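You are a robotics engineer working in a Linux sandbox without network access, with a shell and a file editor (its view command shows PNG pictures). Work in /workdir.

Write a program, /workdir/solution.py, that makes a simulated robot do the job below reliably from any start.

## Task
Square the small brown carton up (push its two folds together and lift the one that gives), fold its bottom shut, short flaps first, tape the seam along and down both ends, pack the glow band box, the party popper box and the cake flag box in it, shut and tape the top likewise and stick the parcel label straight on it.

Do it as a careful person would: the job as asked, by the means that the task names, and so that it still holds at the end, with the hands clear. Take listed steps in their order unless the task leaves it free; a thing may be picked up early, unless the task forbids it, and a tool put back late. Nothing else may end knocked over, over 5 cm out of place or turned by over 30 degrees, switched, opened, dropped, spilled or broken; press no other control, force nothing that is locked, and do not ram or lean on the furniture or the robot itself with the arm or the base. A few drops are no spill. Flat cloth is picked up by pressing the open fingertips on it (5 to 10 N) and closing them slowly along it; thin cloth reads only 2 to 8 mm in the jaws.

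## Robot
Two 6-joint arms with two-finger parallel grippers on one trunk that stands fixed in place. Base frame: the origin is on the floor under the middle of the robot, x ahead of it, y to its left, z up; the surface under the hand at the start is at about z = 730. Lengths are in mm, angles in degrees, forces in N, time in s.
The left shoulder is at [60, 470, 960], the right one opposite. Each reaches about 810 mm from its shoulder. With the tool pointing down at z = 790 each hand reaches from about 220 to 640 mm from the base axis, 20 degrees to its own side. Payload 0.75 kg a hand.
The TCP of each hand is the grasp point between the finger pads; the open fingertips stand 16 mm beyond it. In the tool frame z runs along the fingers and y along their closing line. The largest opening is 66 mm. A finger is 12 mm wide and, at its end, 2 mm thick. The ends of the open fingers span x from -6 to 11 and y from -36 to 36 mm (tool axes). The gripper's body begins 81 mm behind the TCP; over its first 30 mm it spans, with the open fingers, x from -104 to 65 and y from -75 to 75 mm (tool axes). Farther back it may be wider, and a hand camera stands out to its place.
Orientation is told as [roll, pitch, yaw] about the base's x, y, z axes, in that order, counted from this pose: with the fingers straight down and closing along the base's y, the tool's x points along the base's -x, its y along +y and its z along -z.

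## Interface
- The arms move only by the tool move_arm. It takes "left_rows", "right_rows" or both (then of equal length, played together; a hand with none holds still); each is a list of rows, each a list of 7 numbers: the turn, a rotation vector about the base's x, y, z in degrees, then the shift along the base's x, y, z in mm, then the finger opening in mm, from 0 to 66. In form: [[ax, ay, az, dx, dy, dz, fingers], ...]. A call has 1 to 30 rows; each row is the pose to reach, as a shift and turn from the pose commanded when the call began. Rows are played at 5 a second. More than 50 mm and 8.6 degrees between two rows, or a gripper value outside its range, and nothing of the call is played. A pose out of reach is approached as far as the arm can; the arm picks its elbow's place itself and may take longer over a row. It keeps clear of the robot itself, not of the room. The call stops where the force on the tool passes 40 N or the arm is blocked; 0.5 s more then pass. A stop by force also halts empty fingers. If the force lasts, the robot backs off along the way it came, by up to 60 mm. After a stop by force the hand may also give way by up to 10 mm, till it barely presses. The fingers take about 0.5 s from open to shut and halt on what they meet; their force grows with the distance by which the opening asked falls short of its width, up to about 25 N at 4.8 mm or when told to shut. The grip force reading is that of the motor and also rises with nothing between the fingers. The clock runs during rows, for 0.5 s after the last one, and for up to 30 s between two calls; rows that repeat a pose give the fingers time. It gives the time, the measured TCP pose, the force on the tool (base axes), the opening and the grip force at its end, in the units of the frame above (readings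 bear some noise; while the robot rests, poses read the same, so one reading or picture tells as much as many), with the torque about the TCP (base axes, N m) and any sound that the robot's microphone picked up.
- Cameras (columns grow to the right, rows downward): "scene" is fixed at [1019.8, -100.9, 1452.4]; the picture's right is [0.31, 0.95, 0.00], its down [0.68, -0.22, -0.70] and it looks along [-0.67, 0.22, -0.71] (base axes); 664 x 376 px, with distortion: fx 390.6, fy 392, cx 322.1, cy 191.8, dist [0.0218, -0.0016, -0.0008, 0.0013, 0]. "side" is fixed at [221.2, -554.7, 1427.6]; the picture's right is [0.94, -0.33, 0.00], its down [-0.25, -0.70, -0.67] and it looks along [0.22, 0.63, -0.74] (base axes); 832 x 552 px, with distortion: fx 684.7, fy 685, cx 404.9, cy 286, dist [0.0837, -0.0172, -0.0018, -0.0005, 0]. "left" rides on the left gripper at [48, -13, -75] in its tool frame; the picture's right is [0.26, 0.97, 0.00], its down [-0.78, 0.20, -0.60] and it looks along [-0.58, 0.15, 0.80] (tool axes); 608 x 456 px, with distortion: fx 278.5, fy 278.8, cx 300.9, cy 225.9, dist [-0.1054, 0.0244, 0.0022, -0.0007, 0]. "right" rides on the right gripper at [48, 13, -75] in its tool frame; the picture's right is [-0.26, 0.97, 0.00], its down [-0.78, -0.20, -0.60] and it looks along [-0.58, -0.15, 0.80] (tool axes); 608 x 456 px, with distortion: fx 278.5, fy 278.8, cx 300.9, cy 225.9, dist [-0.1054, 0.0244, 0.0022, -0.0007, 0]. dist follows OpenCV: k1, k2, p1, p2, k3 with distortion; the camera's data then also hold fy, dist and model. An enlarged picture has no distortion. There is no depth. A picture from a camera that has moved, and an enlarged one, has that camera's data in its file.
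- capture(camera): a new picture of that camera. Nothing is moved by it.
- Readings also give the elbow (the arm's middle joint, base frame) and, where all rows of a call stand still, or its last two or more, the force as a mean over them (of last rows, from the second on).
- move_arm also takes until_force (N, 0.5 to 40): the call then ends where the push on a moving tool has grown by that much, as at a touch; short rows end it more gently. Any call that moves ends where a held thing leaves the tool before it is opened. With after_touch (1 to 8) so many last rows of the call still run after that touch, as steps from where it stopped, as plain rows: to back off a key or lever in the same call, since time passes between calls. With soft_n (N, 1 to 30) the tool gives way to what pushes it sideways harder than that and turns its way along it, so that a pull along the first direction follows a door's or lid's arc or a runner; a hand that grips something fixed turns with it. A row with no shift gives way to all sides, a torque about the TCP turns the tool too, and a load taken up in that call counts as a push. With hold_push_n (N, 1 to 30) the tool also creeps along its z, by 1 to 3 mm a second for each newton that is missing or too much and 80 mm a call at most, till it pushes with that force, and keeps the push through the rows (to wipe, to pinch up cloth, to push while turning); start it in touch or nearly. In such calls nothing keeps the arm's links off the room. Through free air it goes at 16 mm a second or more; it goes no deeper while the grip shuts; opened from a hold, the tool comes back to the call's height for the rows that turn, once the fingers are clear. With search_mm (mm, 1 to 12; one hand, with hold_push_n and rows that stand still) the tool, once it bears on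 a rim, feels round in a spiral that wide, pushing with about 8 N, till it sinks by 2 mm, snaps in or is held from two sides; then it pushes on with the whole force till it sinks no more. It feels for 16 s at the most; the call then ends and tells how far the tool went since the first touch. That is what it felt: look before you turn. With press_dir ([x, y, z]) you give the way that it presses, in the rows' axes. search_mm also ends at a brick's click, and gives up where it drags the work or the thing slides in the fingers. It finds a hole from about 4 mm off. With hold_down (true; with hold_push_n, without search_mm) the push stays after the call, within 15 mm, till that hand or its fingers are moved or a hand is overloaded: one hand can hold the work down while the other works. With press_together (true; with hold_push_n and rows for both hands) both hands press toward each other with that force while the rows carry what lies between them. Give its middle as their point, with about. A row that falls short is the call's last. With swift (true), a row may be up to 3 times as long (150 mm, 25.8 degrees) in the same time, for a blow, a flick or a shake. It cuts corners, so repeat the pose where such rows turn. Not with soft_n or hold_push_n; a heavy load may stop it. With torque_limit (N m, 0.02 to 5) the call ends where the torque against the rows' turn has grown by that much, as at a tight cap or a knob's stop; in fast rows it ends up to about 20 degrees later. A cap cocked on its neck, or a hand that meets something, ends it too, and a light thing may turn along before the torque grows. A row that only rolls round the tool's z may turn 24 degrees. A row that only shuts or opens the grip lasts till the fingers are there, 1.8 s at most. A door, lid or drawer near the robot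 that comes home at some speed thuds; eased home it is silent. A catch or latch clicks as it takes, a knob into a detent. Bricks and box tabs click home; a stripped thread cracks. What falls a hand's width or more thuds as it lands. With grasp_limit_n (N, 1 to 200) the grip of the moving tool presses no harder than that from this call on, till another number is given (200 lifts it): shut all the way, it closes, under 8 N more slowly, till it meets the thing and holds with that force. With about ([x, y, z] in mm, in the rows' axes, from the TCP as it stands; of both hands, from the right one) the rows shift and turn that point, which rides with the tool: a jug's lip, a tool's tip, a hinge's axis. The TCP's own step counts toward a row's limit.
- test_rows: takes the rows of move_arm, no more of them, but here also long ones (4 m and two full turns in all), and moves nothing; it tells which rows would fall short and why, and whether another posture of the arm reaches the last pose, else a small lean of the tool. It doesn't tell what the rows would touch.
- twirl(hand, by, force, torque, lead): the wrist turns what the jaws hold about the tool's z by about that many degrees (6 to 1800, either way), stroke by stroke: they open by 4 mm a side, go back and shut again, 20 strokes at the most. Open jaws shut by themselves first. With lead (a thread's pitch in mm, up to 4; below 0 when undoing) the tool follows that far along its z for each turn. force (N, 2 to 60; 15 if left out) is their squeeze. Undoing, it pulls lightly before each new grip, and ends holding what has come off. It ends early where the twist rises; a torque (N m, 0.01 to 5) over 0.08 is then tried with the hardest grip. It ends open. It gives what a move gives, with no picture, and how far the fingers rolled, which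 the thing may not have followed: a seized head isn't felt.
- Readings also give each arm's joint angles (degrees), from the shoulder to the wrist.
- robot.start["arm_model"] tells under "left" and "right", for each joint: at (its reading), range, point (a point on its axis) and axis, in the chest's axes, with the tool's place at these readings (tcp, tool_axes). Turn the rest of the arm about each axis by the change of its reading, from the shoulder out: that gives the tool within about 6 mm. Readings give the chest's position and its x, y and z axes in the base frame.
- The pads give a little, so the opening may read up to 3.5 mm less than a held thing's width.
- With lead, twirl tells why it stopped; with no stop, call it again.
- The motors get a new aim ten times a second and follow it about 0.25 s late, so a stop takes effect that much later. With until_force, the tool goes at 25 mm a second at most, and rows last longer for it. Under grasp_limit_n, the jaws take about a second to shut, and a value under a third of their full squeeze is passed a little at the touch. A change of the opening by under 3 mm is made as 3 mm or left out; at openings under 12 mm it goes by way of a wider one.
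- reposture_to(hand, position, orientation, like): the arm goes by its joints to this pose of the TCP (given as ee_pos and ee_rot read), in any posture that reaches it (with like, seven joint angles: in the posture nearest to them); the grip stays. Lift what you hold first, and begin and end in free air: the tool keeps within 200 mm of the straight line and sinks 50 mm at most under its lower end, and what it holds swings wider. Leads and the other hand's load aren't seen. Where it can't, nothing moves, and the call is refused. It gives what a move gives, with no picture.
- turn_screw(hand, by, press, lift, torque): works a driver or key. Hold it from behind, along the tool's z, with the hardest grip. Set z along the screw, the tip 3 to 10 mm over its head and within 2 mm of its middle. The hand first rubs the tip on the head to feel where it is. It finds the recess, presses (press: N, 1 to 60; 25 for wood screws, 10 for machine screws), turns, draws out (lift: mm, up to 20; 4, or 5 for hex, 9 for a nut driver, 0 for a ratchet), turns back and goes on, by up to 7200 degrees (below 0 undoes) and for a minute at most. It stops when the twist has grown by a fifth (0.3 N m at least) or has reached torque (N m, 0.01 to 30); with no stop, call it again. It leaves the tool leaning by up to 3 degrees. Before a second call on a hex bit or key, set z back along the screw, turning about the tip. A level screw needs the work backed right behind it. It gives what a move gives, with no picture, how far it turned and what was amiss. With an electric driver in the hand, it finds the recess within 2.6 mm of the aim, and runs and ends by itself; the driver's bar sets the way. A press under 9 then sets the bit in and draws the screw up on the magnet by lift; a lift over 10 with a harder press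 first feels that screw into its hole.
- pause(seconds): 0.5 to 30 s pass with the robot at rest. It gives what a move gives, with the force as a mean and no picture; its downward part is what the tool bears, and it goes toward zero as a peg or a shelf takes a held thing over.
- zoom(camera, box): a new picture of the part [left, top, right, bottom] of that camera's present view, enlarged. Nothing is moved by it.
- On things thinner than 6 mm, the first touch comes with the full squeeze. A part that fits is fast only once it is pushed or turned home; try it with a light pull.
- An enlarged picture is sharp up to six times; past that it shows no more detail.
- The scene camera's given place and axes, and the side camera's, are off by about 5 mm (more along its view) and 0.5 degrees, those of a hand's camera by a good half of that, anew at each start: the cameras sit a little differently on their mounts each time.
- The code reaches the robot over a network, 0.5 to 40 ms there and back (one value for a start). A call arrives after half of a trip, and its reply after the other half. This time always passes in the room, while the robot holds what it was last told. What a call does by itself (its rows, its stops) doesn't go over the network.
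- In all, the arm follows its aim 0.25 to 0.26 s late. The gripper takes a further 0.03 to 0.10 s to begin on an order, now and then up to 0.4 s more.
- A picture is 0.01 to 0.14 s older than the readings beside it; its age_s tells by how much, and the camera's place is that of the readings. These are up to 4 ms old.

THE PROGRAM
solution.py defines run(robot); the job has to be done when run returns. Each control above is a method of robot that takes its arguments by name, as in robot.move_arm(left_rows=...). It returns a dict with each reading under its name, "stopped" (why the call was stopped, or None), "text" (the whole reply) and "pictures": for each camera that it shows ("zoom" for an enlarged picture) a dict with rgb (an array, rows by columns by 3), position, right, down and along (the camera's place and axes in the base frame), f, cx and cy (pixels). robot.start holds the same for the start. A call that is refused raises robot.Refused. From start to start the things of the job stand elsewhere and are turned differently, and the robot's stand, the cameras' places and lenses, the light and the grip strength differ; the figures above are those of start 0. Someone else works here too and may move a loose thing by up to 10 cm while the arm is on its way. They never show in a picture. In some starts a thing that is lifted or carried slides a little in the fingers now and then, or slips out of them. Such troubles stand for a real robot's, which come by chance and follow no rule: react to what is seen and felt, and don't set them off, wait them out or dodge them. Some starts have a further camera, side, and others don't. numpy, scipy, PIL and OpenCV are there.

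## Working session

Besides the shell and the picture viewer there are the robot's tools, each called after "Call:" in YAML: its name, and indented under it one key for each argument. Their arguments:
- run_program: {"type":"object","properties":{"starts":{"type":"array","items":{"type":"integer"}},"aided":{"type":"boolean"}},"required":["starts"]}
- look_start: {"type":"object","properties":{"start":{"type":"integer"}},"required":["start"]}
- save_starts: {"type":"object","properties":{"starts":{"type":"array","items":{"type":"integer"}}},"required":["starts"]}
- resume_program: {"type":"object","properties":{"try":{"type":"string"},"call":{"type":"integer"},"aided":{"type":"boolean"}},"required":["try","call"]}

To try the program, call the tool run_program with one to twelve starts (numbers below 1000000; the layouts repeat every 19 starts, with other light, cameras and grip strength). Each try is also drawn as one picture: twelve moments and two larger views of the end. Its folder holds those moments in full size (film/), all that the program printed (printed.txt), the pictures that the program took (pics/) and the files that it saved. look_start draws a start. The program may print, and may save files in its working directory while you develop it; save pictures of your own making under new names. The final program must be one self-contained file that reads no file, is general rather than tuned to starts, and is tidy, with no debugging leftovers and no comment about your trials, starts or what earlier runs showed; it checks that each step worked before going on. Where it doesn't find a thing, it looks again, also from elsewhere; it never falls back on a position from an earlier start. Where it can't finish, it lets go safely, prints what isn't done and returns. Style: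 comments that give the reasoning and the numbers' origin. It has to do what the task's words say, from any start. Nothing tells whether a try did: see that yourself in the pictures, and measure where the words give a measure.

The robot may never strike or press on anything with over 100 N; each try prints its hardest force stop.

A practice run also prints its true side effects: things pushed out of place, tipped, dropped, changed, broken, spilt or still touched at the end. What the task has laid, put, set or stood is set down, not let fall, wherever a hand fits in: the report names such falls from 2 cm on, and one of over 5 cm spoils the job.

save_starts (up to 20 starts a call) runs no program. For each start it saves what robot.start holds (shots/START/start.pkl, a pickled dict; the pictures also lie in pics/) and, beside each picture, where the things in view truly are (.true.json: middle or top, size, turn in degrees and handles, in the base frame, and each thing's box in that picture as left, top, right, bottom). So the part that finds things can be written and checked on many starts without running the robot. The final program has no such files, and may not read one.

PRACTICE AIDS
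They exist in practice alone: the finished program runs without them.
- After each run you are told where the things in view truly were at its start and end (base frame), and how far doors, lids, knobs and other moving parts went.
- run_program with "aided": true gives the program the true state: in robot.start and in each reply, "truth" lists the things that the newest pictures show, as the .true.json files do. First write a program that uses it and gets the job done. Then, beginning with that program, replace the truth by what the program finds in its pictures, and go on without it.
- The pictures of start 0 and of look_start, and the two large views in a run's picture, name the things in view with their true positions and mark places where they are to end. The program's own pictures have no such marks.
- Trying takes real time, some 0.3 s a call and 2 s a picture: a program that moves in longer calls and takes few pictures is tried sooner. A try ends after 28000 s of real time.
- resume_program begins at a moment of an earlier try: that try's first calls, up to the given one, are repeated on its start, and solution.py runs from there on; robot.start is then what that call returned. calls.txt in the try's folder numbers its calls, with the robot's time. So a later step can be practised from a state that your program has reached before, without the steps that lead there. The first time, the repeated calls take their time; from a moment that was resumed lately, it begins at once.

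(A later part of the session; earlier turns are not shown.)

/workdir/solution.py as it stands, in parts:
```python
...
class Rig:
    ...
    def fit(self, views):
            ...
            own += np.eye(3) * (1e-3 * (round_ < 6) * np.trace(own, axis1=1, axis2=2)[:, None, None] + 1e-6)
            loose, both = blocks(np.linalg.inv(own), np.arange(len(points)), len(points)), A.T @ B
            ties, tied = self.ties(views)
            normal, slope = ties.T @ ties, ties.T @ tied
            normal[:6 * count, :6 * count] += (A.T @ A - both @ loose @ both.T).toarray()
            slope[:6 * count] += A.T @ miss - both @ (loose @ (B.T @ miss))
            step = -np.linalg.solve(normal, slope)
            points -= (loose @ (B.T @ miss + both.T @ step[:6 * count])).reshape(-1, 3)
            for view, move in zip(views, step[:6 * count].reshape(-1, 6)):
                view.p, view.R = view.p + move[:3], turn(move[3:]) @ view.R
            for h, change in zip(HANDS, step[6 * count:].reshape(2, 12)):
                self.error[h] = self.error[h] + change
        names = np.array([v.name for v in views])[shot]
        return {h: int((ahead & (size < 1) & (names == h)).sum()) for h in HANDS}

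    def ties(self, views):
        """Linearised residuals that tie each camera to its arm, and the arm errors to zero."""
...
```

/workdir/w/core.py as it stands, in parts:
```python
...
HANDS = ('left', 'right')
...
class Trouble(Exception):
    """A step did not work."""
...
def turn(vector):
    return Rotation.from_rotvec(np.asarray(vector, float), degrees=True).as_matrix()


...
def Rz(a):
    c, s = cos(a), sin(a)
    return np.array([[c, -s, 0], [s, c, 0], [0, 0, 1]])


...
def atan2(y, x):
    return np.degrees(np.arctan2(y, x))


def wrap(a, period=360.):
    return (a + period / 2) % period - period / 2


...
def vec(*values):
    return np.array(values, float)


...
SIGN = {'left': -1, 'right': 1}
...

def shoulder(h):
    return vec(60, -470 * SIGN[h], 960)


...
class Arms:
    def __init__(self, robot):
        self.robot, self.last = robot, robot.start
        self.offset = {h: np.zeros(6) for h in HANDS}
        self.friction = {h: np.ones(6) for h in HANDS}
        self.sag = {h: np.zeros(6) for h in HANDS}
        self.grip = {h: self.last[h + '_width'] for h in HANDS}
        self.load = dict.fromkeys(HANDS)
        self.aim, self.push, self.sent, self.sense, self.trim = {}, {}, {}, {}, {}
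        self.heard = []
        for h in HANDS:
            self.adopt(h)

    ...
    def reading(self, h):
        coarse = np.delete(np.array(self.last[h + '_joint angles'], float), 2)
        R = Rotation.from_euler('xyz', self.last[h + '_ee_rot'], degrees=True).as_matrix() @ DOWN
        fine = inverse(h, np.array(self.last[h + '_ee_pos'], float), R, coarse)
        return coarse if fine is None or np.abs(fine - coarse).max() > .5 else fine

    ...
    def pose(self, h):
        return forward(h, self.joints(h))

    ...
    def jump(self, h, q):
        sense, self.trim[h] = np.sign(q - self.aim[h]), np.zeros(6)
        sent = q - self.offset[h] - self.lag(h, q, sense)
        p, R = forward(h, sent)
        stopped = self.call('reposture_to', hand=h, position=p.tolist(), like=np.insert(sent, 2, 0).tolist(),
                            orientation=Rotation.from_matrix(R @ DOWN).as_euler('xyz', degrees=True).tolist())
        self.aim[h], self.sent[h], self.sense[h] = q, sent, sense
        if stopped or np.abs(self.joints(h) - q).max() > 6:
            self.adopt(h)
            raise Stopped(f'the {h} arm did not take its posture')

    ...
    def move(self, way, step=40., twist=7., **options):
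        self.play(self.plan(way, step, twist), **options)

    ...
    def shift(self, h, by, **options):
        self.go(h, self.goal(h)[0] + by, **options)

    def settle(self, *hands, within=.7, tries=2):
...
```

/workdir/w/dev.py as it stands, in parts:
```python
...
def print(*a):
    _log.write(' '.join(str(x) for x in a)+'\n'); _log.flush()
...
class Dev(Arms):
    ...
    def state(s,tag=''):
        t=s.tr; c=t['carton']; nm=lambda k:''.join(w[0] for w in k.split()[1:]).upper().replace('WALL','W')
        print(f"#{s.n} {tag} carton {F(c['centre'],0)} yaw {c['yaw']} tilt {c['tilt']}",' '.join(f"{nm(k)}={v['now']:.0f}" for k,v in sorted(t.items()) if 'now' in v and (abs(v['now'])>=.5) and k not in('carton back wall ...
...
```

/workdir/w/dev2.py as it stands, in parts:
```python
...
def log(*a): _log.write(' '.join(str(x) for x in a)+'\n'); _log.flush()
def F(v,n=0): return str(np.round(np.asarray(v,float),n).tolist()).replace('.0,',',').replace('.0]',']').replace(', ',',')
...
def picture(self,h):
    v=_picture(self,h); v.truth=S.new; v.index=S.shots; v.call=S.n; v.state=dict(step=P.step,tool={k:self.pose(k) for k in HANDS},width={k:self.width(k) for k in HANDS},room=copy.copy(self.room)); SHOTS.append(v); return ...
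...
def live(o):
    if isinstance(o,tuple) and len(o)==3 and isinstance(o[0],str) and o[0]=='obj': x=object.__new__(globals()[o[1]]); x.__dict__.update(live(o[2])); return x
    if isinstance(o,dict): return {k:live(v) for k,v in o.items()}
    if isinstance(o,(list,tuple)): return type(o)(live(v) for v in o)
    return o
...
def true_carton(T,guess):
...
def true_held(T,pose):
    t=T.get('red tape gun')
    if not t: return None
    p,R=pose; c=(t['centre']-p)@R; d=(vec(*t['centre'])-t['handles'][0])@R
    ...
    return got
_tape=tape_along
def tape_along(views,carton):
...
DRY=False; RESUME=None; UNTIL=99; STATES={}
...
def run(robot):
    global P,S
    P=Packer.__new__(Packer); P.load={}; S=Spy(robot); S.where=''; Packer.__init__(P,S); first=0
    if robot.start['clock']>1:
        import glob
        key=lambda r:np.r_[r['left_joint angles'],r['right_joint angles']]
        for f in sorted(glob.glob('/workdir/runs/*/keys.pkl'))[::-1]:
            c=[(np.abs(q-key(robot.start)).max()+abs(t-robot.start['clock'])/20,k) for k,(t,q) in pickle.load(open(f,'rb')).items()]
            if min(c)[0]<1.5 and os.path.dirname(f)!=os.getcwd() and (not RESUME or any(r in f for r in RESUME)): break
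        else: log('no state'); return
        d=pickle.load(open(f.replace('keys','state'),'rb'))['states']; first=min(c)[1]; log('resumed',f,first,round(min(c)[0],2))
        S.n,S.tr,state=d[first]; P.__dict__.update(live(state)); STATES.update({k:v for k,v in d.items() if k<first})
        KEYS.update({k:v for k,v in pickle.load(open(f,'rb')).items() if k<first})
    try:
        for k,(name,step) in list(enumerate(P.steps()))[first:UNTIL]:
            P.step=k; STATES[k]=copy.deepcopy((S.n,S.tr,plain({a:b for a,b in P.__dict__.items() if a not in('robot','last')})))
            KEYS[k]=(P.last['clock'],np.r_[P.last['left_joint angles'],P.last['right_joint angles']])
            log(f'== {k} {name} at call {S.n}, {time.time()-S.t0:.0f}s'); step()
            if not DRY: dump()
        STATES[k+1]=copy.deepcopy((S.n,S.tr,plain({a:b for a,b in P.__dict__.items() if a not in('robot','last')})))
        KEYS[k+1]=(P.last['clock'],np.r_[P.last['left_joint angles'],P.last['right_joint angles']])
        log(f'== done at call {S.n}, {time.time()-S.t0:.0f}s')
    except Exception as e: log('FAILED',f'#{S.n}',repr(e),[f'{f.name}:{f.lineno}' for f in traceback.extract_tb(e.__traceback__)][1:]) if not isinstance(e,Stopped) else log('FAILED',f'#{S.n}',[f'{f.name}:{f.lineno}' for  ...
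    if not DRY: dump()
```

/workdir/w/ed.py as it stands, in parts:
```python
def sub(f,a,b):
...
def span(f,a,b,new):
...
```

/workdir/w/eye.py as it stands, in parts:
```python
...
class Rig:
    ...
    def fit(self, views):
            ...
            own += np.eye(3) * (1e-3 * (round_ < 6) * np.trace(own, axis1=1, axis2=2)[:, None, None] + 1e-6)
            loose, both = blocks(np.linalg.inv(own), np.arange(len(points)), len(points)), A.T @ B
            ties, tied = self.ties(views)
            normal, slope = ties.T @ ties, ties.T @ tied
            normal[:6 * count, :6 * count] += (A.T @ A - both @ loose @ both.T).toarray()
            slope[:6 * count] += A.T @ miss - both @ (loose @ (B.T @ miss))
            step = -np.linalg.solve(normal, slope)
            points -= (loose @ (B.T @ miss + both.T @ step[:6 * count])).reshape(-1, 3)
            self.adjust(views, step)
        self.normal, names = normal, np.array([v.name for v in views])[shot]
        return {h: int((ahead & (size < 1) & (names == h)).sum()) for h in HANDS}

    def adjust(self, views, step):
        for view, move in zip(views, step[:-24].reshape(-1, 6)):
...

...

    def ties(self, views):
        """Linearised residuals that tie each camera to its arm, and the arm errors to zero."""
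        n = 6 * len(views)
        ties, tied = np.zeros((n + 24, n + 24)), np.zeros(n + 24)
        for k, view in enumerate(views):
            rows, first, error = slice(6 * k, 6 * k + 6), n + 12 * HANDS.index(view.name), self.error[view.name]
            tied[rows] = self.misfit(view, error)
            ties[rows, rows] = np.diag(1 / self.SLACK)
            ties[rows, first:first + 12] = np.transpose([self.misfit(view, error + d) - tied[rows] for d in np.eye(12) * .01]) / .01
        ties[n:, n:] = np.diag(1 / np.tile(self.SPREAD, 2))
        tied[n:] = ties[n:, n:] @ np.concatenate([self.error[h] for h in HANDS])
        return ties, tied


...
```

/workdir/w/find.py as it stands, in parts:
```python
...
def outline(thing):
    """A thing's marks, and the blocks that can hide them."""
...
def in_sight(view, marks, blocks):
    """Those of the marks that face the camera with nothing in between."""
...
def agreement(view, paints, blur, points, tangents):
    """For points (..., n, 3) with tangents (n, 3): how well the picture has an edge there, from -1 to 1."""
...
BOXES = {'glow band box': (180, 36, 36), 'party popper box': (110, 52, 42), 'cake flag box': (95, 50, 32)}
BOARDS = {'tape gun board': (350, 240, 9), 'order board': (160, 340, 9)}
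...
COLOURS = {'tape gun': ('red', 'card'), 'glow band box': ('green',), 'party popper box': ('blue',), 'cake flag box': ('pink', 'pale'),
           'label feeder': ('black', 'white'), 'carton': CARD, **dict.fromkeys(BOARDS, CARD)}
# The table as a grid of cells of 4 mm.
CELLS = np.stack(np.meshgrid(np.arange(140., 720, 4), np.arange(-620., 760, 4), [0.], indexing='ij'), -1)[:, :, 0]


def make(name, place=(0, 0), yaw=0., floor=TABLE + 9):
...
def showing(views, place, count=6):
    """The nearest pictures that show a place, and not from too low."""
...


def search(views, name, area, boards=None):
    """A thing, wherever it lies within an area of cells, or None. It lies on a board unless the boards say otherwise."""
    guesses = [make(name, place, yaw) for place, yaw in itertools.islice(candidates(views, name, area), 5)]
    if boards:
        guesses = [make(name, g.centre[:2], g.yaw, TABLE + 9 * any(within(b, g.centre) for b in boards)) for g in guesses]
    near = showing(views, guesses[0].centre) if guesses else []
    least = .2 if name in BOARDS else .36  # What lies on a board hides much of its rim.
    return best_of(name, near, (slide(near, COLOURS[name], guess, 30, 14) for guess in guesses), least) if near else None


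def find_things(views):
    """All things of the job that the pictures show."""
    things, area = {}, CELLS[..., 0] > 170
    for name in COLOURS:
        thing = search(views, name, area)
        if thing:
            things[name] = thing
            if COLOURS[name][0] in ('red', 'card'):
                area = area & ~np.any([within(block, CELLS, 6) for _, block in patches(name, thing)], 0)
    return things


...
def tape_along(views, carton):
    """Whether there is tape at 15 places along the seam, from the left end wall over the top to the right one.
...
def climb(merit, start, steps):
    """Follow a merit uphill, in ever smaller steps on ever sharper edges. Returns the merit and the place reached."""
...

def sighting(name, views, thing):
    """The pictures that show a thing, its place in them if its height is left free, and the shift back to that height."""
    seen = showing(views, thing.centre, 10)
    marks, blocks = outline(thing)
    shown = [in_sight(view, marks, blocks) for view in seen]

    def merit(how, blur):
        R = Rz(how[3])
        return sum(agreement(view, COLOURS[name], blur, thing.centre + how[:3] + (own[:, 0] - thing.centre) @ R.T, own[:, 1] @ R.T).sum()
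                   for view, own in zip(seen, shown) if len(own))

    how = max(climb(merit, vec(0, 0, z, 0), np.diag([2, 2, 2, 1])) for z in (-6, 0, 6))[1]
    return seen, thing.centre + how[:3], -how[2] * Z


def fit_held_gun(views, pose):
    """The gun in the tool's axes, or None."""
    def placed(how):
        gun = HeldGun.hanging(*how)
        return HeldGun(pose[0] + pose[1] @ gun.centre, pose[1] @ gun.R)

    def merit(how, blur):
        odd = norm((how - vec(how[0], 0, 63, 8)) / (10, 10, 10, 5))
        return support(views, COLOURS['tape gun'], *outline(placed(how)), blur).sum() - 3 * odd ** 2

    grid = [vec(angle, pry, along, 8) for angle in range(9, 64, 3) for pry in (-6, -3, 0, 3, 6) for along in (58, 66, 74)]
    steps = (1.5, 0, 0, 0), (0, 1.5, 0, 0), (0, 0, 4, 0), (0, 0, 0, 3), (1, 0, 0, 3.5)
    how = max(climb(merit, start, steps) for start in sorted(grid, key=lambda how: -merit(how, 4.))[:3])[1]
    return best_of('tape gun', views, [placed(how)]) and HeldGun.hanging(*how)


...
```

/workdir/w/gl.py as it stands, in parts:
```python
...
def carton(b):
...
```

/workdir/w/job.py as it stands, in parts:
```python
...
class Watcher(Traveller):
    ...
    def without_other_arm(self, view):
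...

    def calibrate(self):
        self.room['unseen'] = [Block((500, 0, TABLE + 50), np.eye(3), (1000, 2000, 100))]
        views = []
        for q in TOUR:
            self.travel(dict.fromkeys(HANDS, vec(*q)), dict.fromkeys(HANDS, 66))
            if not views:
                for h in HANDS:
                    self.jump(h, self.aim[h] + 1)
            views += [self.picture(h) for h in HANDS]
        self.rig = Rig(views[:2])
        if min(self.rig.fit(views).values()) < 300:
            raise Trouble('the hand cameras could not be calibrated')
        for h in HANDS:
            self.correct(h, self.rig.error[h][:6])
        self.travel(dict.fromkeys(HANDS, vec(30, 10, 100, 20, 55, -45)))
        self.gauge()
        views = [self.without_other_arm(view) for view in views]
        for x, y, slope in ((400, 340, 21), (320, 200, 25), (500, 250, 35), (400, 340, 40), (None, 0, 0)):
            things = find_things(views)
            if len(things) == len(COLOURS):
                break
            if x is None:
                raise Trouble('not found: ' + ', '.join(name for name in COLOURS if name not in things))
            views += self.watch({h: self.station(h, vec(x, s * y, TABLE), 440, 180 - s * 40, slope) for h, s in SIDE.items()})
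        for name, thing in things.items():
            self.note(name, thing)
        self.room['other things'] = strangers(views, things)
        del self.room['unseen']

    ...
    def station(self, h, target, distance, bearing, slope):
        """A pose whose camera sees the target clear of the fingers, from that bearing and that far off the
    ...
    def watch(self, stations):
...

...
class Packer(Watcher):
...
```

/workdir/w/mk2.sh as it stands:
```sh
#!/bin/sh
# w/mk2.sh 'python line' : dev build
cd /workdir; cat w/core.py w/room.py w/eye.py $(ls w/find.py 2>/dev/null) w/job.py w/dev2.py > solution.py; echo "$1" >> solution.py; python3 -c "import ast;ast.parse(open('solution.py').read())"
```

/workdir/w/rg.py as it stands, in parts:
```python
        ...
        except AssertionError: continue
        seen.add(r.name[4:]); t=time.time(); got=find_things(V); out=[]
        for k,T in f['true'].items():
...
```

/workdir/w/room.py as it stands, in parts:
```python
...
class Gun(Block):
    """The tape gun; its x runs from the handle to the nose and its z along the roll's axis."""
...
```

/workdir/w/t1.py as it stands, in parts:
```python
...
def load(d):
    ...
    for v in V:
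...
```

```bash
cd /workdir/runs; for r in 085_start35 085_start29 085_start21 085_start20 085_start19 085_start25 080_start26 085_start24 080_start22 085_start22 085_start23 080_start27; do echo -n "$r "; grep -m1 pinch_folds $r/trace.txt | cut -c1-170; done; python3 - <<'E'
import pickle
for k in (0,5,6,9,3,16):
    d=pickle.load(open(f'/workdir/shots/{k}/start.pkl','rb')); print(k,d['chest position'],d['chest axes'])
E
```

```text
085_start35 #63 pinch_folds:1445 l p=[483,200,746] e=[0.6,0.3,2.2] F=[-9,4,6] w=50.3 r p=[412,-198,746] e=[-0.6,1.1,2.3] F=[-9,-6,11] w=50.4 
085_start29 #63 pinch_folds:1445 l p=[326,202,746] e=[1.8,0.4,2.5] F=[-13,15,21] w=49.9 r p=[403,-195,747] e=[0.2,0.3,2.9] F=[-12,-8,13] w=49.6 
085_start21 #63 pinch_folds:1445 l p=[382,253,747] e=[3.1,-0.5,3.2] F=[-7,7,15] w=50.7 r p=[356,-150,747] e=[0.6,0.6,3.2] F=[-9,-11,15] w=50.5 
085_start20 #53 pinch_folds:1445 l p=[427,231,746] e=[1.2,0.9,2.1] F=[-8,6,12] w=50.4 r p=[423,-175,747] e=[0.9,-0.5,2.9] F=[-11,-8,13] w=50.4 
085_start19 #63 pinch_folds:1445 l p=[379,242,748] e=[1.9,0,4.1] F=[-8,6,15] w=51.1 r p=[359,-161,749] e=[1.1,0.8,5.3] F=[-10,-12,16] w=50.8 
085_start25 #63 pinch_folds:1445 l p=[473,221,748] e=[3.7,1.7,4.4] F=[-5,4,9] w=50.5 r p=[352,-166,747] e=[-0.5,2.1,3.4] F=[-8,-9,13] w=50.2 
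080_start26 #59 pinch_folds:1378 l p=[348,242,748] e=[1.8,0.3,3.7] F=[-9,9,16] w=51.1 r p=[317,-160,749] e=[1.1,2.2,4.8] F=[-8,-14,19] w=51.1 
085_start24 #73 pinch_folds:1445 l p=[454,225,750] e=[2.8,0.8,6] F=[-10,7,15] w=50.6 r p=[473,-179,748] e=[1.3,0.3,4.2] F=[-10,-7,9] w=50.6 
080_start22 #59 pinch_folds:1378 l p=[351,230,750] e=[2.7,-0.9,6.5] F=[-14,13,26] w=48.0 r p=[357,-172,751] e=[2.1,2.1,6.6] F=[-11,-14,24] w=48.5 
085_start22 085_start23 080_start27 #75 pinch_folds:1378 l p=[288,221,748] e=[2.5,0.1,3.9] F=[-10,16,25] w=51.5 r p=[292,-182,748] e=[0.5,1.5,4.1] F=[-8,-16,23] w=51.5 
0 [-0.1, 0.0, 959.9] [[1.0, -0.0004, 0.0], [0.0004, 1.0, 0.0], [0.0, 0.0, 1.0]]
5 [0.0, -0.2, 959.9] [[1.0, 0.0, 0.0], [0.0, 1.0, 0.0], [0.0, 0.0, 1.0]]
6 [0.0, -0.2, 960.1] [[1.0, 0.0, 0.0], [0.0, 1.0, 0.0], [0.0, 0.0, 1.0]]
9 [-0.2, 0.1, 960.0] [[1.0, -0.0004, 0.0], [0.0004, 1.0, 0.0], [0.0, 0.0, 1.0]]
3 [0.1, 0.0, 960.2] [[1.0, -0.0004, 0.0], [0.0004, 1.0, 0.0], [0.0, 0.0, 1.0]]
16 [-0.1, 0.1, 960.0] [[1.0, 0.0, 0.0], [0.0, 1.0, 0.0], [0.0, 0.0, 1.0]]
```

```bash
cd /workdir/w; python3 - <<'E'
from ed import sub, span
span('eye.py',"            self.adjust(views, step)\n        self.normal","    def ties(self, views):",'''            for view, move in zip(views, step[:6 * count].reshape(-1, 6)):
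                view.p, view.R = view.p + move[:3], turn(move[3:]) @ view.R
            for h, change in zip(HANDS, step[6 * count:].reshape(2, 12)):
                self.error[h] = self.error[h] + change
        names = np.array([v.name for v in views])[shot]
        return {h: int((ahead & (size < 1) & (names == h)).sum()) for h in HANDS}

''')
span('find.py',"def sighting(name","def fit_held_gun",'''def height_error(views):
    """How much higher than they are the pictures show the gun and the boxes."""
    def error(name, thing):
        marks, blocks = outline(thing)
        shown = [(view, in_sight(view, marks, blocks)) for view in showing(views, thing.centre, 10)]

        def merit(how, blur):
            R = Rz(how[3])
            return sum(agreement(view, COLOURS[name], blur, thing.centre + how[:3] + (own[:, 0] - thing.centre) @ R.T,
                                 own[:, 1] @ R.T).sum() for view, own in shown if len(own))

        return max(climb(merit, vec(0, 0, z, 0), np.diag([2, 2, 2, 1])) for z in (-7, 0, 7))[1][2]

    found = {name: search(views, name, ON_TABLE, least=.25) for name in ('tape gun', *BOXES)}
    return np.median([error(name, thing) for name, thing in found.items() if thing] or [0])


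''')
sub('find.py',"def search(views, name, area, boards=None):","def search(views, name, area, boards=None, least=.36):")
sub('find.py',"    least = .2 if name in BOARDS else .36  # What lies on a board hides much of its rim.\n","")
sub('find.py',"""    things, area = {}, CELLS[..., 0] > 170
    for name in COLOURS:
        thing = search(views, name, area)
""","""    things, area = {}, ON_TABLE
    for name in COLOURS:
        thing = search(views, name, area, least=.2 if name in BOARDS else .36)  # What lies on a board hides much of its rim.
""")
sub('find.py',"[0.], indexing='ij'), -1)[:, :, 0]\n","[0.], indexing='ij'), -1)[:, :, 0]\nON_TABLE = CELLS[..., 0] > 170\n")
sub('core.py',"""    return vec(60, -470 * SIGN[h], 960)
""","""    return vec(60, -470 * SIGN[h], 960) + STAND
""")
sub('core.py',"def shoulder(h):","""# How far the trunk truly stands from where it is read, as calibration finds it.
STAND = np.zeros(3)


def shoulder(h):""")
sub('core.py',"np.array(self.last[h + '_ee_pos'], float), R, coarse)","self.last[h + '_ee_pos'] + STAND, R, coarse)")
sub('core.py',"position=p.tolist(), like","position=(p - STAND).tolist(), like")
sub('core.py',"        self.robot, self.last = robot, robot.start\n","        self.robot, self.last, STAND[:] = robot, robot.start, 0\n")
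sub('job.py',"""        views = [self.without_other_arm(view) for view in views]
""","""        views = [self.without_other_arm(view) for view in views]
        STAND[2] = -height_error(views)
        for view in views:
            view.p = view.p + STAND
""")
sub('dev2.py',"S.n,S.tr,state=d[first]; P.__dict__.update(live(state));","S.n,S.tr,state=d[first]; P.__dict__.update(live(state)); STAND[:]=state.get('STAND',0);")
sub('dev2.py',"            P.step=k; STATES[k]","            P.step=k; P.STAND=STAND.copy(); STATES[k]")
sub('dev2.py',"_tape=tape_along","_he=height_error\ndef height_error(views):\n    if DRY: return 0.\n    e=_he(views); log('   height error',e); return e\n_tape=tape_along")
E
sed -i 's/^        seen.add(r.name\[4:\]);/        seen.add(r.name[4:]); dz=height_error(V); print(f"dz {dz:.1f}",end=" ")\n        for v in V: v.p=v.p-dz*Z\n        pass;/' rg.py;  export OMP_NUM_THREADS=1; timeout 400 python3 rg.py survey '085_start2[4-9]*'  > /tmp/s.txt 2>&1 & timeout 400 python3 rg.py survey '085_start3*' '085_start2[01]' 080_start22; wait; cat /tmp/s.txt
```

```text
dz -2.2 085_start32 7s glow 0.71 part 0.69 cake 0.66 tape 0.73 labe 0.52 orde 0.57 tape 0.53 cart 0.54
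dz -2.5 085_start35 7s glow 0.70 part 0.55 cake 0.66 tape 0.75 labe 0.55 orde 0.53 tape 0.56 cart 0.56
dz -1.5 085_start20 7s glow 0.71 part 0.60 cake 0.66 tape 0.76 labe 0.50 orde 0.53 tape 0.57 cart 0.53
dz -1.8 085_start21 7s glow 0.63 part 0.55 cake 0.75 tape 0.74 labe 0.58 orde 0.55 tape 0.63 cart 0.54
dz 2.0 080_start22 7s glow 0.71 part 0.65 cake 0.72 tape 0.71 labe 0.52 orde 0.54 tape 0.66 cart 0.56
dz 1.5 085_start24 7s glow 0.67 part 0.53 cake 0.66 tape 0.76 labe 0.57 orde 0.50 tape 0.60!10/0 cart 0.53
dz -1.0 085_start25 7s glow 0.55 part 0.51!10/0 cake 0.62!10/0 tape 0.62 labe 0.59 orde 0.51!11/0 tape 0.60 cart 0.53
dz -0.8 085_start27 7s glow 0.65 part 0.65 cake 0.63 tape 0.65 labe 0.55 orde 0.54 tape 0.56 cart 0.53
dz 6.5 085_start28 7s glow 0.65 part 0.47 cake 0.61 tape 0.70 labe 0.52 orde 0.48 tape 0.60 cart 0.49
dz -2.5 085_start29 6s glow 0.65 part 0.62 cake 0.68 tape 0.71 labe 0.53 orde 0.57 tape 0.57 cart 0.52
```

```bash
cd /workdir/runs; grep -A40 '== 5' 085_start24/log.txt | cut -c1-170; grep -E "strip" 085_start24/trace.txt | cut -c1-200 | head -60
```

```text
== 5 taping the bottom at call 149, 1043s
#152 tape gun v49 [380.6,-346.1,768] yaw 2.4 r0.80 | true None 
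#169 held_gun v52 [46.5,-16.9,39.1] hang 50.0 pry 0.4 r0.64 | true [53.5,-18,37.5] hang 49.9 pry 0.1 2s
#195 carton v54 [361,0.3] az 83.4 sh 87 [90,90,90,88] r0.56 | true [369.9,0.9] az 84.0 sh 88 [90,90,90,90] 
   tape ......#########
== 6 turning it round at call 195, 1205s
#204 carton v56 [351.6,1.6] az 135.5 sh 88 [90,90,90,90] r0.50 | true [360.4,1] az 135.0 sh 88 [90,90,90,90] 
#213 carton v58 [352.3,2] az 225.4 sh 88 [90,90,90,90] r0.50 | true [361,2.4] az 225.0 sh 88 [90,90,90,90] 
#222 carton v60 [352.8,0.9] az 264.7 sh 88 [90,90,90,90] r0.49 | true [360.9,0.8] az 265.0 sh 88 [90,90,90,90] 
== 7 taping the rest of the bottom at call 222, 1259s
#227 tape gun v61 [381.1,-347.8,768] yaw 2.7 r0.80 | true None 
#244 held_gun v64 [47.9,-15,34] hang 41.5 pry -1.5 r0.41 | true [57.5,-16.6,28.1] hang 46.1 pry -2.3 2s
#260 carton v66 [351.7,1.5] az 84.8 sh 88 [90,90,90,90] r0.53 | true [359.9,0.8] az 85.0 sh 88 [90,90,90,90] 
   tape #########......
#265 tape gun v67 [382.9,-347.5,768] yaw 1.7 r0.80 | true None 
#282 held_gun v70 [48.1,-16.9,38.1] hang 45.2 pry 0.4 r0.44 | true [53.7,-18.3,28.4] hang 47.5 pry -0.2 2s
#297 held_gun v72 [53.5,-16.5,37.5] hang 41.0 pry -0.0 r0.41 | true [56.7,-17.1,24.9] hang 42.5 pry -1.1 2s
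#313 carton v74 [351.6,2.1] az 85.6 sh 87 [90,90,90,90] r0.46 | true [359.9,2.8] az 85.0 sh 88 [90,90,90,90] 
   tape ############...
#318 tape gun v75 [382,-346.5,768] yaw 2.1 r0.81 | true None 
#335 held_gun v78 [48,-16.9,34.6] hang 47.6 pry 0.4 r0.54 | true [54.7,-17.9,32.8] hang 48.0 pry 0.1 2s
#349 held_gun v80 [49.6,-15.7,33.7] hang 43.2 pry -0.8 r0.51 | true [57,-17,29.4] hang 44.6 pry -0.6 2s
#363 held_gun v82 [52.9,-15.7,27.7] hang 40.5 pry -0.8 r0.59 | true [58.4,-17,25.1] hang 40.9 pry -0.7 2s
#379 carton v84 [351.3,2.9] az 85.7 sh 87 [90,90,90,90] r0.50 | true [359.7,2.6] az 86.0 sh 88 [90,90,90,90] 
   tape ############...
#384 tape gun v85 [384.1,-344.7,768] yaw 1.5 r0.80 | true None 
#401 held_gun v88 [47.2,-16.9,36.7] hang 47.5 pry 0.4 r0.57 | true [54.1,-18.3,34.1] hang 48.9 pry -0.3 2s
#415 held_gun v90 [49.9,-16.5,39] hang 44.2 pry -0.0 r0.45 | true [55.3,-17,31.2] hang 45.6 pry -1.0 2s
#431 held_gun v92 [50.4,-15.8,29.4] hang 41.8 pry -0.8 r0.57 | true [56.9,-16.4,26.8] hang 41.7 pry -0.7 2s
#447 carton v94 [350.9,4.4] az 86.0 sh 87 [90,90,90,90] r0.46 | true [359.7,3.6] az 86.0 sh 88 [90,90,90,90] 
   tape ############...
FAILED #447 Trouble('the tape does not stick') ['tape_half:1708']
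#170 strip:1728 r p=[331,-170,1032] e=[-0.3,-1.4,-1.8] F=[-10,-5,-4] w=21.8 
#173 strip:1731 r p=[330,-169,986] e=[-1.6,0,2.5] F=[4,-1,7] w=23.0 rip
#174 strip:1732 r p=[317,-285,985] e=[-0.9,1.9,1.8] F=[11,2,-0] w=23.0 rip rip rip rip
#175 strip:1734 r p=[312,-332,946] e=[-0.8,1.1,0.3] F=[3,1,-1] w=21.8 
#176 strip:1737 l p=[372,78,927] e=[-0.8,0.8,1.3] F=[-4,10,15] w=65.9 r p=[316,-321,947] e=[1.3,-0.6,0.6] F=[-10,-9,-1] w=21.8 rip
#177 strip:1743 r p=[315,-320,906] e=[0.8,-0.3,2] F=[-9,-9,2] w=21.8 rip rip
#178 strip:1745 l p=[372,78,927] e=[-0.6,1.1,1.3] F=[3,-6,22] w=65.9 r p=[304,-423,958] e=[1.2,1.6,1] F=[-1,1,-11] w=21.8 snap
#179 strip:1746 r p=[307,-383,1046] e=[0.4,1.6,-0.5] F=[-2,0,-10] w=21.8 
#283 strip:1728 r p=[329,-170,1033] e=[0.5,-0.9,-0.9] F=[-10,-4,-4] w=21.8 
#286 strip:1731 r p=[326,-168,983] e=[-2.2,1.3,-0.4] F=[2,0,8] w=23.0 rip
#287 strip:1732 r p=[318,-286,983] e=[-0.1,1.6,-0.9] F=[9,3,0] w=23.0 rip rip rip rip
#288 strip:1734 r p=[313,-335,942] e=[-0.3,-0.9,-4.1] F=[-1,1,-1] w=21.8 
#289 strip:1737 l p=[357,80,927] e=[-1.8,-0,1.4] F=[-6,10,12] w=65.9 r p=[317,-319,944] e=[2.6,2.1,-1.6] F=[-5,-3,-1] w=21.8 
#290 strip:1737 l p=[357,80,927] e=[-1.5,0.1,1.4] F=[-5,10,12] w=65.9 r p=[318,-318,944] e=[2.5,-0.9,-1.6] F=[-7,-8,-0] w=21.8 
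#291 strip:1743 r p=[316,-317,902] e=[0.9,-0.5,-2.5] F=[-9,-7,2] w=21.8 
#292 strip:1745 l p=[358,80,927] e=[-1.4,0.2,1.3] F=[6,-7,22] w=65.9 r p=[306,-423,954] e=[3,-2,-2.8] F=[-2,2,-9] w=21.8 snap
#293 strip:1746 r p=[310,-385,1045] e=[3.6,-3.7,-2.5] F=[-1,1,-11] w=21.8 
#336 strip:1728 r p=[327,-166,1031] e=[0.8,-0.3,-2.4] F=[-10,-5,-4] w=21.8 
#339 strip:1731 r p=[325,-165,982] e=[-1.3,0.5,-0.9] F=[2,0,10] w=23.4 rip
#340 strip:1732 r p=[318,-283,982] e=[-0,1.3,-0.9] F=[9,3,-0] w=23.4 rip rip rip
#341 strip:1734 r p=[314,-332,942] e=[-0.4,-1.6,-3.4] F=[-1,1,-1] w=21.8 rip
#342 strip:1737 l p=[355,81,927] e=[-2.3,0.5,1.4] F=[-5,10,13] w=65.9 r p=[317,-318,943] e=[2.2,-0.7,-2.7] F=[-10,-8,-0] w=21.8 
#343 strip:1743 r p=[316,-318,902] e=[0.9,-0.4,-1.5] F=[-8,-7,1] w=21.8 
#344 strip:1745 l p=[356,82,927] e=[-1.6,1,1.5] F=[3,-5,21] w=65.9 r p=[304,-425,954] e=[2.1,-3.2,-2.2] F=[-1,2,-10] w=21.8 snap
#345 strip:1746 r p=[307,-384,1044] e=[1.9,-2.7,-3.1] F=[-2,1,-10] w=21.8 
#350 strip:1728 r p=[329,-169,1031] e=[-0.2,-2,-1.8] F=[-10,-4,-4] w=21.8 
#353 strip:1731 r p=[327,-165,981] e=[-2,1.5,-2.4] F=[0,0,6] w=23.4 rip
#354 strip:1732 r p=[321,-285,981] e=[0.4,0.3,-2] F=[9,3,-1] w=23.4 rip rip rip rip
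#355 strip:1734 r p=[317,-332,943] e=[0.3,-0.7,-3.1] F=[4,0,-0] w=21.8 
#356 strip:1737 l p=[356,82,927] e=[-1.5,1,1.5] F=[-3,8,15] w=65.9 r p=[321,-319,944] e=[2.8,-0.4,-2.3] F=[-11,-8,0] w=21.8 
#357 strip:1743 r p=[319,-318,903] e=[0.9,-0.1,-1.1] F=[-10,-8,2] w=21.8 
#358 strip:1745 l p=[357,82,927] e=[-1,0.8,1.4] F=[1,0,20] w=65.9 r p=[306,-423,954] e=[2.1,-1.7,-2.9] F=[-2,2,-10] w=21.8 snap
#359 strip:1746 r p=[312,-383,1044] e=[4.1,-1.5,-2.6] F=[-3,1,-10] w=21.8 
#402 strip:1728 r p=[329,-165,1031] e=[0.8,0.6,-2.6] F=[-10,-3,-3] w=21.8 
#405 strip:1731 r p=[328,-165,984] e=[-0.5,0.2,1.2] F=[2,1,8] w=23.0 rip
#406 strip:1732 r p=[321,-284,985] e=[1.3,0.2,1.7] F=[10,2,0] w=23.0 rip rip rip rip
#407 strip:1734 r p=[317,-333,945] e=[0.8,-2.5,-0.8] F=[3,1,0] w=21.8 
#408 strip:1737 l p=[355,82,927] e=[-2.7,-0,1.4] F=[-5,9,14] w=65.9 r p=[320,-318,946] e=[3.1,-0.5,0.6] F=[-9,-7,-1] w=21.8 
#409 strip:1743 r p=[320,-318,903] e=[2.3,-0.7,-0.5] F=[-8,-6,0] w=21.8 
#410 strip:1745 l p=[355,82,927] e=[-2.4,0.2,1.3] F=[6,-8,22] w=65.9 r p=[306,-424,956] e=[2.6,-2.9,-0.4] F=[-2,1,-10] w=21.8 snap
#411 strip:1746 r p=[311,-385,1047] e=[4,-3.5,0.3] F=[-2,1,-10] w=21.8 
#416 strip:1728 r p=[332,-172,1033] e=[0.4,-1.9,-0.9] F=[-10,-4,-4] w=21.8 
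#419 strip:1731 r p=[329,-169,983] e=[-2.5,0.7,-1.6] F=[4,-0,8] w=23.4 rip
#420 strip:1732 r p=[323,-288,984] e=[0.8,0.7,-0.7] F=[9,2,1] w=23.4 rip rip rip rip
#421 strip:1734 r p=[319,-337,943] e=[0.3,-1.8,-3] F=[4,0,-0] w=21.8 
#422 strip:1737 l p=[355,82,927] e=[-2.7,0,1.3] F=[-6,9,12] w=65.9 r p=[323,-318,943] e=[3.3,4.3,-2.7] F=[-10,-0,-1] w=21.8 
#423 strip:1737 l p=[355,82,927] e=[-2,0.1,1.3] F=[-5,10,14] w=65.9 r p=[324,-317,943] e=[3.2,0.5,-2.9] F=[-8,-6,-1] w=21.8 
#424 strip:1737 l p=[355,82,927] e=[-1.8,0.1,1.3] F=[-4,9,13] w=65.9 r p=[324,-317,943] e=[3.2,-1.1,-2.9] F=[-8,-8,0] w=21.8 
#425 strip:1743 r p=[321,-317,902] e=[0.9,-0.7,-2.6] F=[-9,-8,2] w=21.8 
#426 strip:1745 l p=[356,82,927] e=[-1.5,0.6,1.4] F=[4,-6,22] w=65.9 r p=[310,-422,956] e=[3.1,-2.2,-1.7] F=[-2,1,-10] w=21.8 snap
#427 strip:1746 r p=[312,-382,1044] e=[2.2,-2.4,-3.8] F=[-2,-0,-9] w=21.8 
```

```bash
cd /workdir/w; cat > e45.py <<'E'
UNTIL=8; RESUME=['085_start24']
def probe(tag):
    v=P.picture('right'); T=dict(S.tr); g=true_held(v.truth,P.pose('right')); c=true_carton(T,P.carton); p,R=P.pose('right')
    if g is None: log('   ',tag,'no gun'); return
    W=R@g.R; r=p+R@g.at(Gun.ROLLER)-c.c; L=P.last
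    log('   ',tag,f'hang {g.hang:.1f} pry {-np.degrees(np.arcsin(g.R[1,0])):.1f} yaw-az {wrap(atan2(W[1,0],W[0,0])-c.az):.1f} roller u{r@c.u:.0f} v{r@c.v:.0f} z{r[2]-52.5:.0f} az {c.az} sh {c.shear:.1f} Fu {vec(*L["right_contact_force"])@c.u:.1f} M {F(L["right_moment"],2)}',P.heard)
def strip(self):
    h, at, u = 'right', self.gun_at, self.carton.u
    self.move([at(15, 40, 15)], step=25); self.settle(h); self.heard = []; probe('above')
    self.move([at(15, 12, 15), at(15, -10, 15, -7 * Z)], step=4); probe('down')
    self.move([at(-104, -10, 15, -7 * Z)], step=6); probe('top end'); self.heard=[]
    self.move([at(-112, 2, 15, -6 * Z), at(-138.5, 5, 12), at(-138.5, -14, 5)], step=4, twist=3); probe('corner')
    wall = -125.5
    for _ in range(4):
        self.move([{**at(wall, -14, 5, 9 * u), 'left': (None, None, None, -20 * Z - 4 * u)}], step=3)
        p, R = self.pose(h)
        off = (p + R @ self.held_gun.at(Gun.ROLLER) - self.carton.c) @ u - wall
        wall += min(off, 4)
        if abs(off) < 1.5: break
    probe('wall'); self.move([at(wall, -30, 5, 9 * u)], step=4); probe('wall-30')
    for dy in (3,-3,6,-6):
        if self.heard: break
        self.move([at(wall-3, -30, 5, az=self.carton.az+dy),at(wall-3, -14, 5, az=self.carton.az+dy),at(wall, -14, 5, 9*u, az=self.carton.az+dy),at(wall, -30, 5, 9*u, az=self.carton.az+dy)],step=4); probe(f'yaw {dy}')
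    if not self.heard:
        self.move([at(wall-3, -30, 5),at(wall-3, -14, 5),at(wall, -14, 5, 13*u),at(wall, -30, 5, 13*u)],step=4); probe('13N')
    raise Trouble('end of test')
Packer.strip=strip
E
./mk2.sh "$(cat e45.py)"
```

```text
(no output)
```

Call:
resume_program:
  try: "085_start24"
  call: 222
  aided: true

```text
start 24: the program ran to its end; ended at 566 s after 38 calls; force stops 0; side effects: ship carton back bottom is still touched; ship carton front bottom is still touched; ship gun is still touched; picture: runs/086_start24/film.png
truly, at the start (base frame, mm): small brown carton middle [317.0, 84.0, 732.0], turned -75.0 degrees; glow band box middle [329.0, -228.0, 757.0], turned 1.0 degrees; small brown carton inside top [274.0, 73.0, 808.0], turned -75.0 degrees; party popper box middle [448.0, 334.0, 760.0], turned 88.0 degrees; cake flag box middle [533.0, 331.0, 755.0], turned 88.0 degrees; parcel label middle [333.0, 337.0, 814.0], turned 88.0 degrees; label feeder middle [307.0, 338.0, 776.0], turned 88.0 degrees; small brown carton back wall middle [355.0, -61.0, 741.0], turned to 178.0 degrees (shut 90.0, open 0.0); order board middle [408.0, 335.0, 734.0], turned 88.0 degrees; small brown carton back top flap middle [441.0, -38.0, 741.0], turned to 0.0 degrees (shut 90.0, open 0.0); small brown carton back bottom flap middle [269.0, -84.0, 741.0], turned to 0.0 degrees (shut 90.0, open 0.0); small brown carton left wall middle [308.0, 118.0, 738.0], turned to 2.0 degrees (shut 90.0, open 0.0); small brown carton front top flap middle [403.0, 107.0, 732.0], turned to 0.0 degrees (shut 90.0, open 0.0); small brown carton front bottom flap middle [231.0, 61.0, 732.0], turned to 0.0 degrees (shut 90.0, open 0.0);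 small brown carton left top flap middle [390.0, 140.0, 738.0], turned to 0.0 degrees (shut 90.0, open 0.0); small brown carton left bottom flap middle [226.0, 96.0, 738.0], turned to 0.0 degrees (shut 90.0, open 0.0)
truly, at the end (base frame, mm): small brown carton middle [437.0, -9.0, 856.0], turned 85.0 degrees; glow band box middle [329.0, -228.0, 757.0], turned 1.0 degrees; small brown carton inside top [360.0, -2.0, 901.0], turned 85.0 degrees; party popper box middle [448.0, 334.0, 760.0], turned 88.0 degrees; cake flag box middle [533.0, 331.0, 755.0], turned 88.0 degrees; parcel label middle [333.0, 337.0, 814.0], turned 88.0 degrees; small brown carton right bottom flap middle [366.0, 74.0, 903.0], turned to 90.0 degrees (shut 90.0, open 0.0); small brown carton right wall middle [371.0, 112.0, 856.0], turned to 87.7 degrees (shut 90.0, open 0.0); red tape gun middle [348.0, -258.0, 937.0], turned 82.0 degrees; small brown carton back bottom flap middle [322.0, 7.0, 907.0], turned to 90.3 degrees (shut 90.0, open 0.0); small brown carton front bottom flap middle [399.0, -6.0, 907.0], turned to 90.3 degrees (shut 90.0, open 0.0); small brown carton back wall middle [284.0, 11.0, 856.0], turned to 92.3 degrees (shut 90.0, open 0.0); small brown carton left bottom flap middle [355.0, -73.0, 903.0], turned to 90.0 degrees (shut 90.0, open 0.0); small brown carton right top flap middle [371.0, 112.0, 771.0], turned to -0.0 degrees (shut 90.0, open 0.0); small brown carton back top flap middle [288.0, 10.0, 768.0], turned to 5.8 degrees (shut 90.0, open 0.0); small brown carton front top flap middle [437.0, -9.0, 768.0], turned to -0.3 degrees (shut 90.0, open 0.0)
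truly, parts that move: small brown carton back wall turns from 90 (shut) to 0 (open) degrees: 178 at the start, 46.2 to 178 on the way, 92.3 at the end; small brown carton back top flap turns from 90 (shut) to 0 (open) degrees: 0 at the start, -0.7 to 16.2 on the way, 5.8 at the end; small brown carton back bottom flap turns from 90 (shut) to 0 (open) degrees: 0 at the start, 0 to 90.3 on the way, 90.3 at the end; small brown carton left wall turns from 90 (shut) to 0 (open) degrees: 2 at the start, 2 to 133.8 on the way, 87.7 at the end; small brown carton front top flap turns from 90 (shut) to 0 (open) degrees: 0 at the start, -13.3 to 1.6 on the way, -0.3 at the end; small brown carton front bottom flap turns from 90 (shut) to 0 (open) degrees: 0 at the start, 0 to 90.3 on the way, 90.3 at the end; small brown carton left top flap turns from 90 (shut) to 0 (open) degrees: 0 at the start, 0 to 0 on the way, 0 at the end; small brown carton left bottom flap turns from 90 (shut) to 0 (open) degrees: 0 at the start, 0 to 129.3 on the way, 90 at the end
```

```bash
cd /workdir/runs; cat $(ls -d 08[6-9]* | tail -1)/log.txt | cut -c1-220
```

```text
resumed /workdir/runs/085_start24/keys.pkl 7 0.02
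== 7 taping the rest of the bottom at call 222, 0s
#227 tape gun v1 [381,-347.9,768] yaw 2.7 r0.81 | true [392,-349,768] yaw 2.0 
#244 held_gun v4 [51.5,-15.3,36] hang 42.5 pry -1.1 r0.46 | true [58.5,-17.7,29.2] hang 46.2 pry -2.1 3s
    above hang 46.1 pry -2.1 yaw-az 2.8 roller u11 v-4 z29 az 85.0 sh 87.7 Fu -6.0 M [-0.41,0.13,0.22] []
    down hang 46.0 pry 6.7 yaw-az 2.2 roller u22 v-2 z12 az 85.0 sh 87.7 Fu -0.1 M [1.61,0.11,0.18] ['rip']
    top end hang 46.1 pry 7.0 yaw-az 2.3 roller u-97 v-2 z12 az 85.0 sh 87.7 Fu 4.2 M [1.18,-0.13,-0.2] ['rip', 'rip', 'rip', 'rip', 'rip']
    corner hang 43.9 pry -1.3 yaw-az 0.5 roller u-144 v4 z-22 az 85.0 sh 87.6 Fu 2.0 M [-0.21,0.22,0.01] []
    wall hang 40.8 pry -3.2 yaw-az -2.7 roller u-126 v15 z-24 az 85.0 sh 87.7 Fu -8.9 M [-0.49,0.23,0.2] ['rip']
    wall-30 hang 40.8 pry -3.4 yaw-az -2.7 roller u-126 v15 z-41 az 85.0 sh 87.7 Fu -7.2 M [-0.37,0.36,0.01] ['rip']
FAILED #260 Trouble('end of test') ['tape_half:1729', 'strip:2131']
```

```bash
cd /workdir/w; python3 - <<'E'
s=open('e45.py').read()
s=s[:s.index("    probe('wall');")]+'''    v=probe('wall'); self.heard=[]; self.move([at(wall, -24, 5, 9 * u)], step=4); v=probe('wall-24'); side=0
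    def sh(stop,s): p,*r=stop['right']; return {'right':(p+s*self.carton.v,*r)}
    last=-24
    for depth,vs in ((-26,(20,16,12,8,4,0)),(-40,(-24,-20,-16,-12,-8,-4,0))):
        for want in vs:
            new=side+want-v; self.heard=[]
            self.move([sh(at(wall-4,last,5),side),sh(at(wall-4,depth+4,5),new),sh(at(wall,depth+4,5,9*u),new),sh(at(wall,depth-4,5,9*u),new)],step=4); side=new; last=depth-4
            v=probe(f'want {want}')
            if self.heard: break
    self.move([sh(at(wall - 20, -56, 5),side), at(wall - 110, -20, 10, az=84)], step=8); self.shift(h, 40 * u + 90 * Z)
    P.watch({'left':P.station('left',P.carton.c,420,90,30)}); log(tape_along([P.picture('right')],P.carton))
    raise Trouble('end of test')
Packer.strip=strip
'''
s=s.replace(",P.heard)\n",",P.heard); return r@c.v\n")
s=s.replace("    P.watch({'left':P.station('left',P.carton.c,420,90,30)}); log(tape_along([P.picture('right')],P.carton))\n","    P.picture('right')\n")
open('e45.py','w').write(s)
E
./mk2.sh "$(cat e45.py)"
```

```text
(no output)
```

Call:
resume_program:
  try: "085_start24"
  call: 222
  aided: true

```text
start 24: the program ran to its end; ended at 607 s after 67 calls; force stops 0; side effects: ship carton back bottom is still touched; ship carton front bottom is still touched; ship gun is still touched; picture: runs/087_start24/film.png
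truly, at the start (base frame, mm): small brown carton middle [317.0, 84.0, 732.0], turned -75.0 degrees; glow band box middle [329.0, -228.0, 757.0], turned 1.0 degrees; small brown carton inside top [274.0, 73.0, 808.0], turned -75.0 degrees; party popper box middle [448.0, 334.0, 760.0], turned 88.0 degrees; cake flag box middle [533.0, 331.0, 755.0], turned 88.0 degrees; parcel label middle [333.0, 337.0, 814.0], turned 88.0 degrees; label feeder middle [307.0, 338.0, 776.0], turned 88.0 degrees; small brown carton back wall middle [355.0, -61.0, 741.0], turned to 178.0 degrees (shut 90.0, open 0.0); order board middle [408.0, 335.0, 734.0], turned 88.0 degrees; small brown carton back top flap middle [441.0, -38.0, 741.0], turned to 0.0 degrees (shut 90.0, open 0.0); small brown carton back bottom flap middle [269.0, -84.0, 741.0], turned to 0.0 degrees (shut 90.0, open 0.0); small brown carton left wall middle [308.0, 118.0, 738.0], turned to 2.0 degrees (shut 90.0, open 0.0); small brown carton front top flap middle [403.0, 107.0, 732.0], turned to 0.0 degrees (shut 90.0, open 0.0); small brown carton front bottom flap middle [231.0, 61.0, 732.0], turned to 0.0 degrees (shut 90.0, open 0.0); small brown carton left top flap middle [390.0, 140.0, 738.0], turned to 0.0 degrees (shut 90.0, open 0.0); small brown carton left bottom flap middle [226.0, 96.0, 738.0], turned to 0.0 degrees (shut 90.0, open 0.0)
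truly, at the end (base frame, mm): small brown carton middle [438.0, -10.0, 856.0], turned 85.0 degrees; glow band box middle [329.0, -228.0, 757.0], turned 1.0 degrees; small brown carton inside top [362.0, -3.0, 901.0], turned 85.0 degrees; party popper box middle [448.0, 334.0, 760.0], turned 88.0 degrees; cake flag box middle [533.0, 331.0, 755.0], turned 88.0 degrees; parcel label middle [333.0, 337.0, 814.0], turned 88.0 degrees; small brown carton right bottom flap middle [367.0, 74.0, 903.0], turned to 90.0 degrees (shut 90.0, open 0.0); small brown carton right wall middle [372.0, 112.0, 856.0], turned to 87.7 degrees (shut 90.0, open 0.0); red tape gun middle [341.0, -323.0, 1044.0], turned 82.0 degrees; small brown carton back bottom flap middle [324.0, 7.0, 907.0], turned to 90.3 degrees (shut 90.0, open 0.0); small brown carton front bottom flap middle [400.0, -6.0, 907.0], turned to 90.3 degrees (shut 90.0, open 0.0); small brown carton back wall middle [286.0, 10.0, 856.0], turned to 92.3 degrees (shut 90.0, open 0.0); small brown carton left bottom flap middle [357.0, -73.0, 903.0], turned to 90.0 degrees (shut 90.0, open 0.0); small brown carton right top flap middle [373.0, 112.0, 771.0], turned to -0.0 degrees (shut 90.0, open 0.0); small brown carton back top flap middle [289.0, 10.0, 768.0], turned to 4.8 degrees (shut 90.0, open 0.0); small brown carton front top flap middle [438.0, -10.0, 768.0], turned to 0.6 degrees (shut 90.0, open 0.0)
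truly, parts that move: small brown carton back wall turns from 90 (shut) to 0 (open) degrees: 178 at the start, 92.3 to 178 on the way, 92.3 at the end; small brown carton back top flap turns from 90 (shut) to 0 (open) degrees: 0 at the start, 0 to 6.7 on the way, 4.8 at the end; small brown carton back bottom flap turns from 90 (shut) to 0 (open) degrees: 0 at the start, 0 to 90.3 on the way, 90.3 at the end; small brown carton left wall turns from 90 (shut) to 0 (open) degrees: 2 at the start, 2 to 87.7 on the way, 87.7 at the end; small brown carton front top flap turns from 90 (shut) to 0 (open) degrees: 0 at the start, -1.2 to 0.7 on the way, 0.6 at the end; small brown carton front bottom flap turns from 90 (shut) to 0 (open) degrees: 0 at the start, 0 to 90.3 on the way, 90.3 at the end; small brown carton left top flap turns from 90 (shut) to 0 (open) degrees: 0 at the start, 0 to 0 on the way, 0 at the end; small brown carton left bottom flap turns from 90 (shut) to 0 (open) degrees: 0 at the start, 0 to 90 on the way, 90 at the end
```

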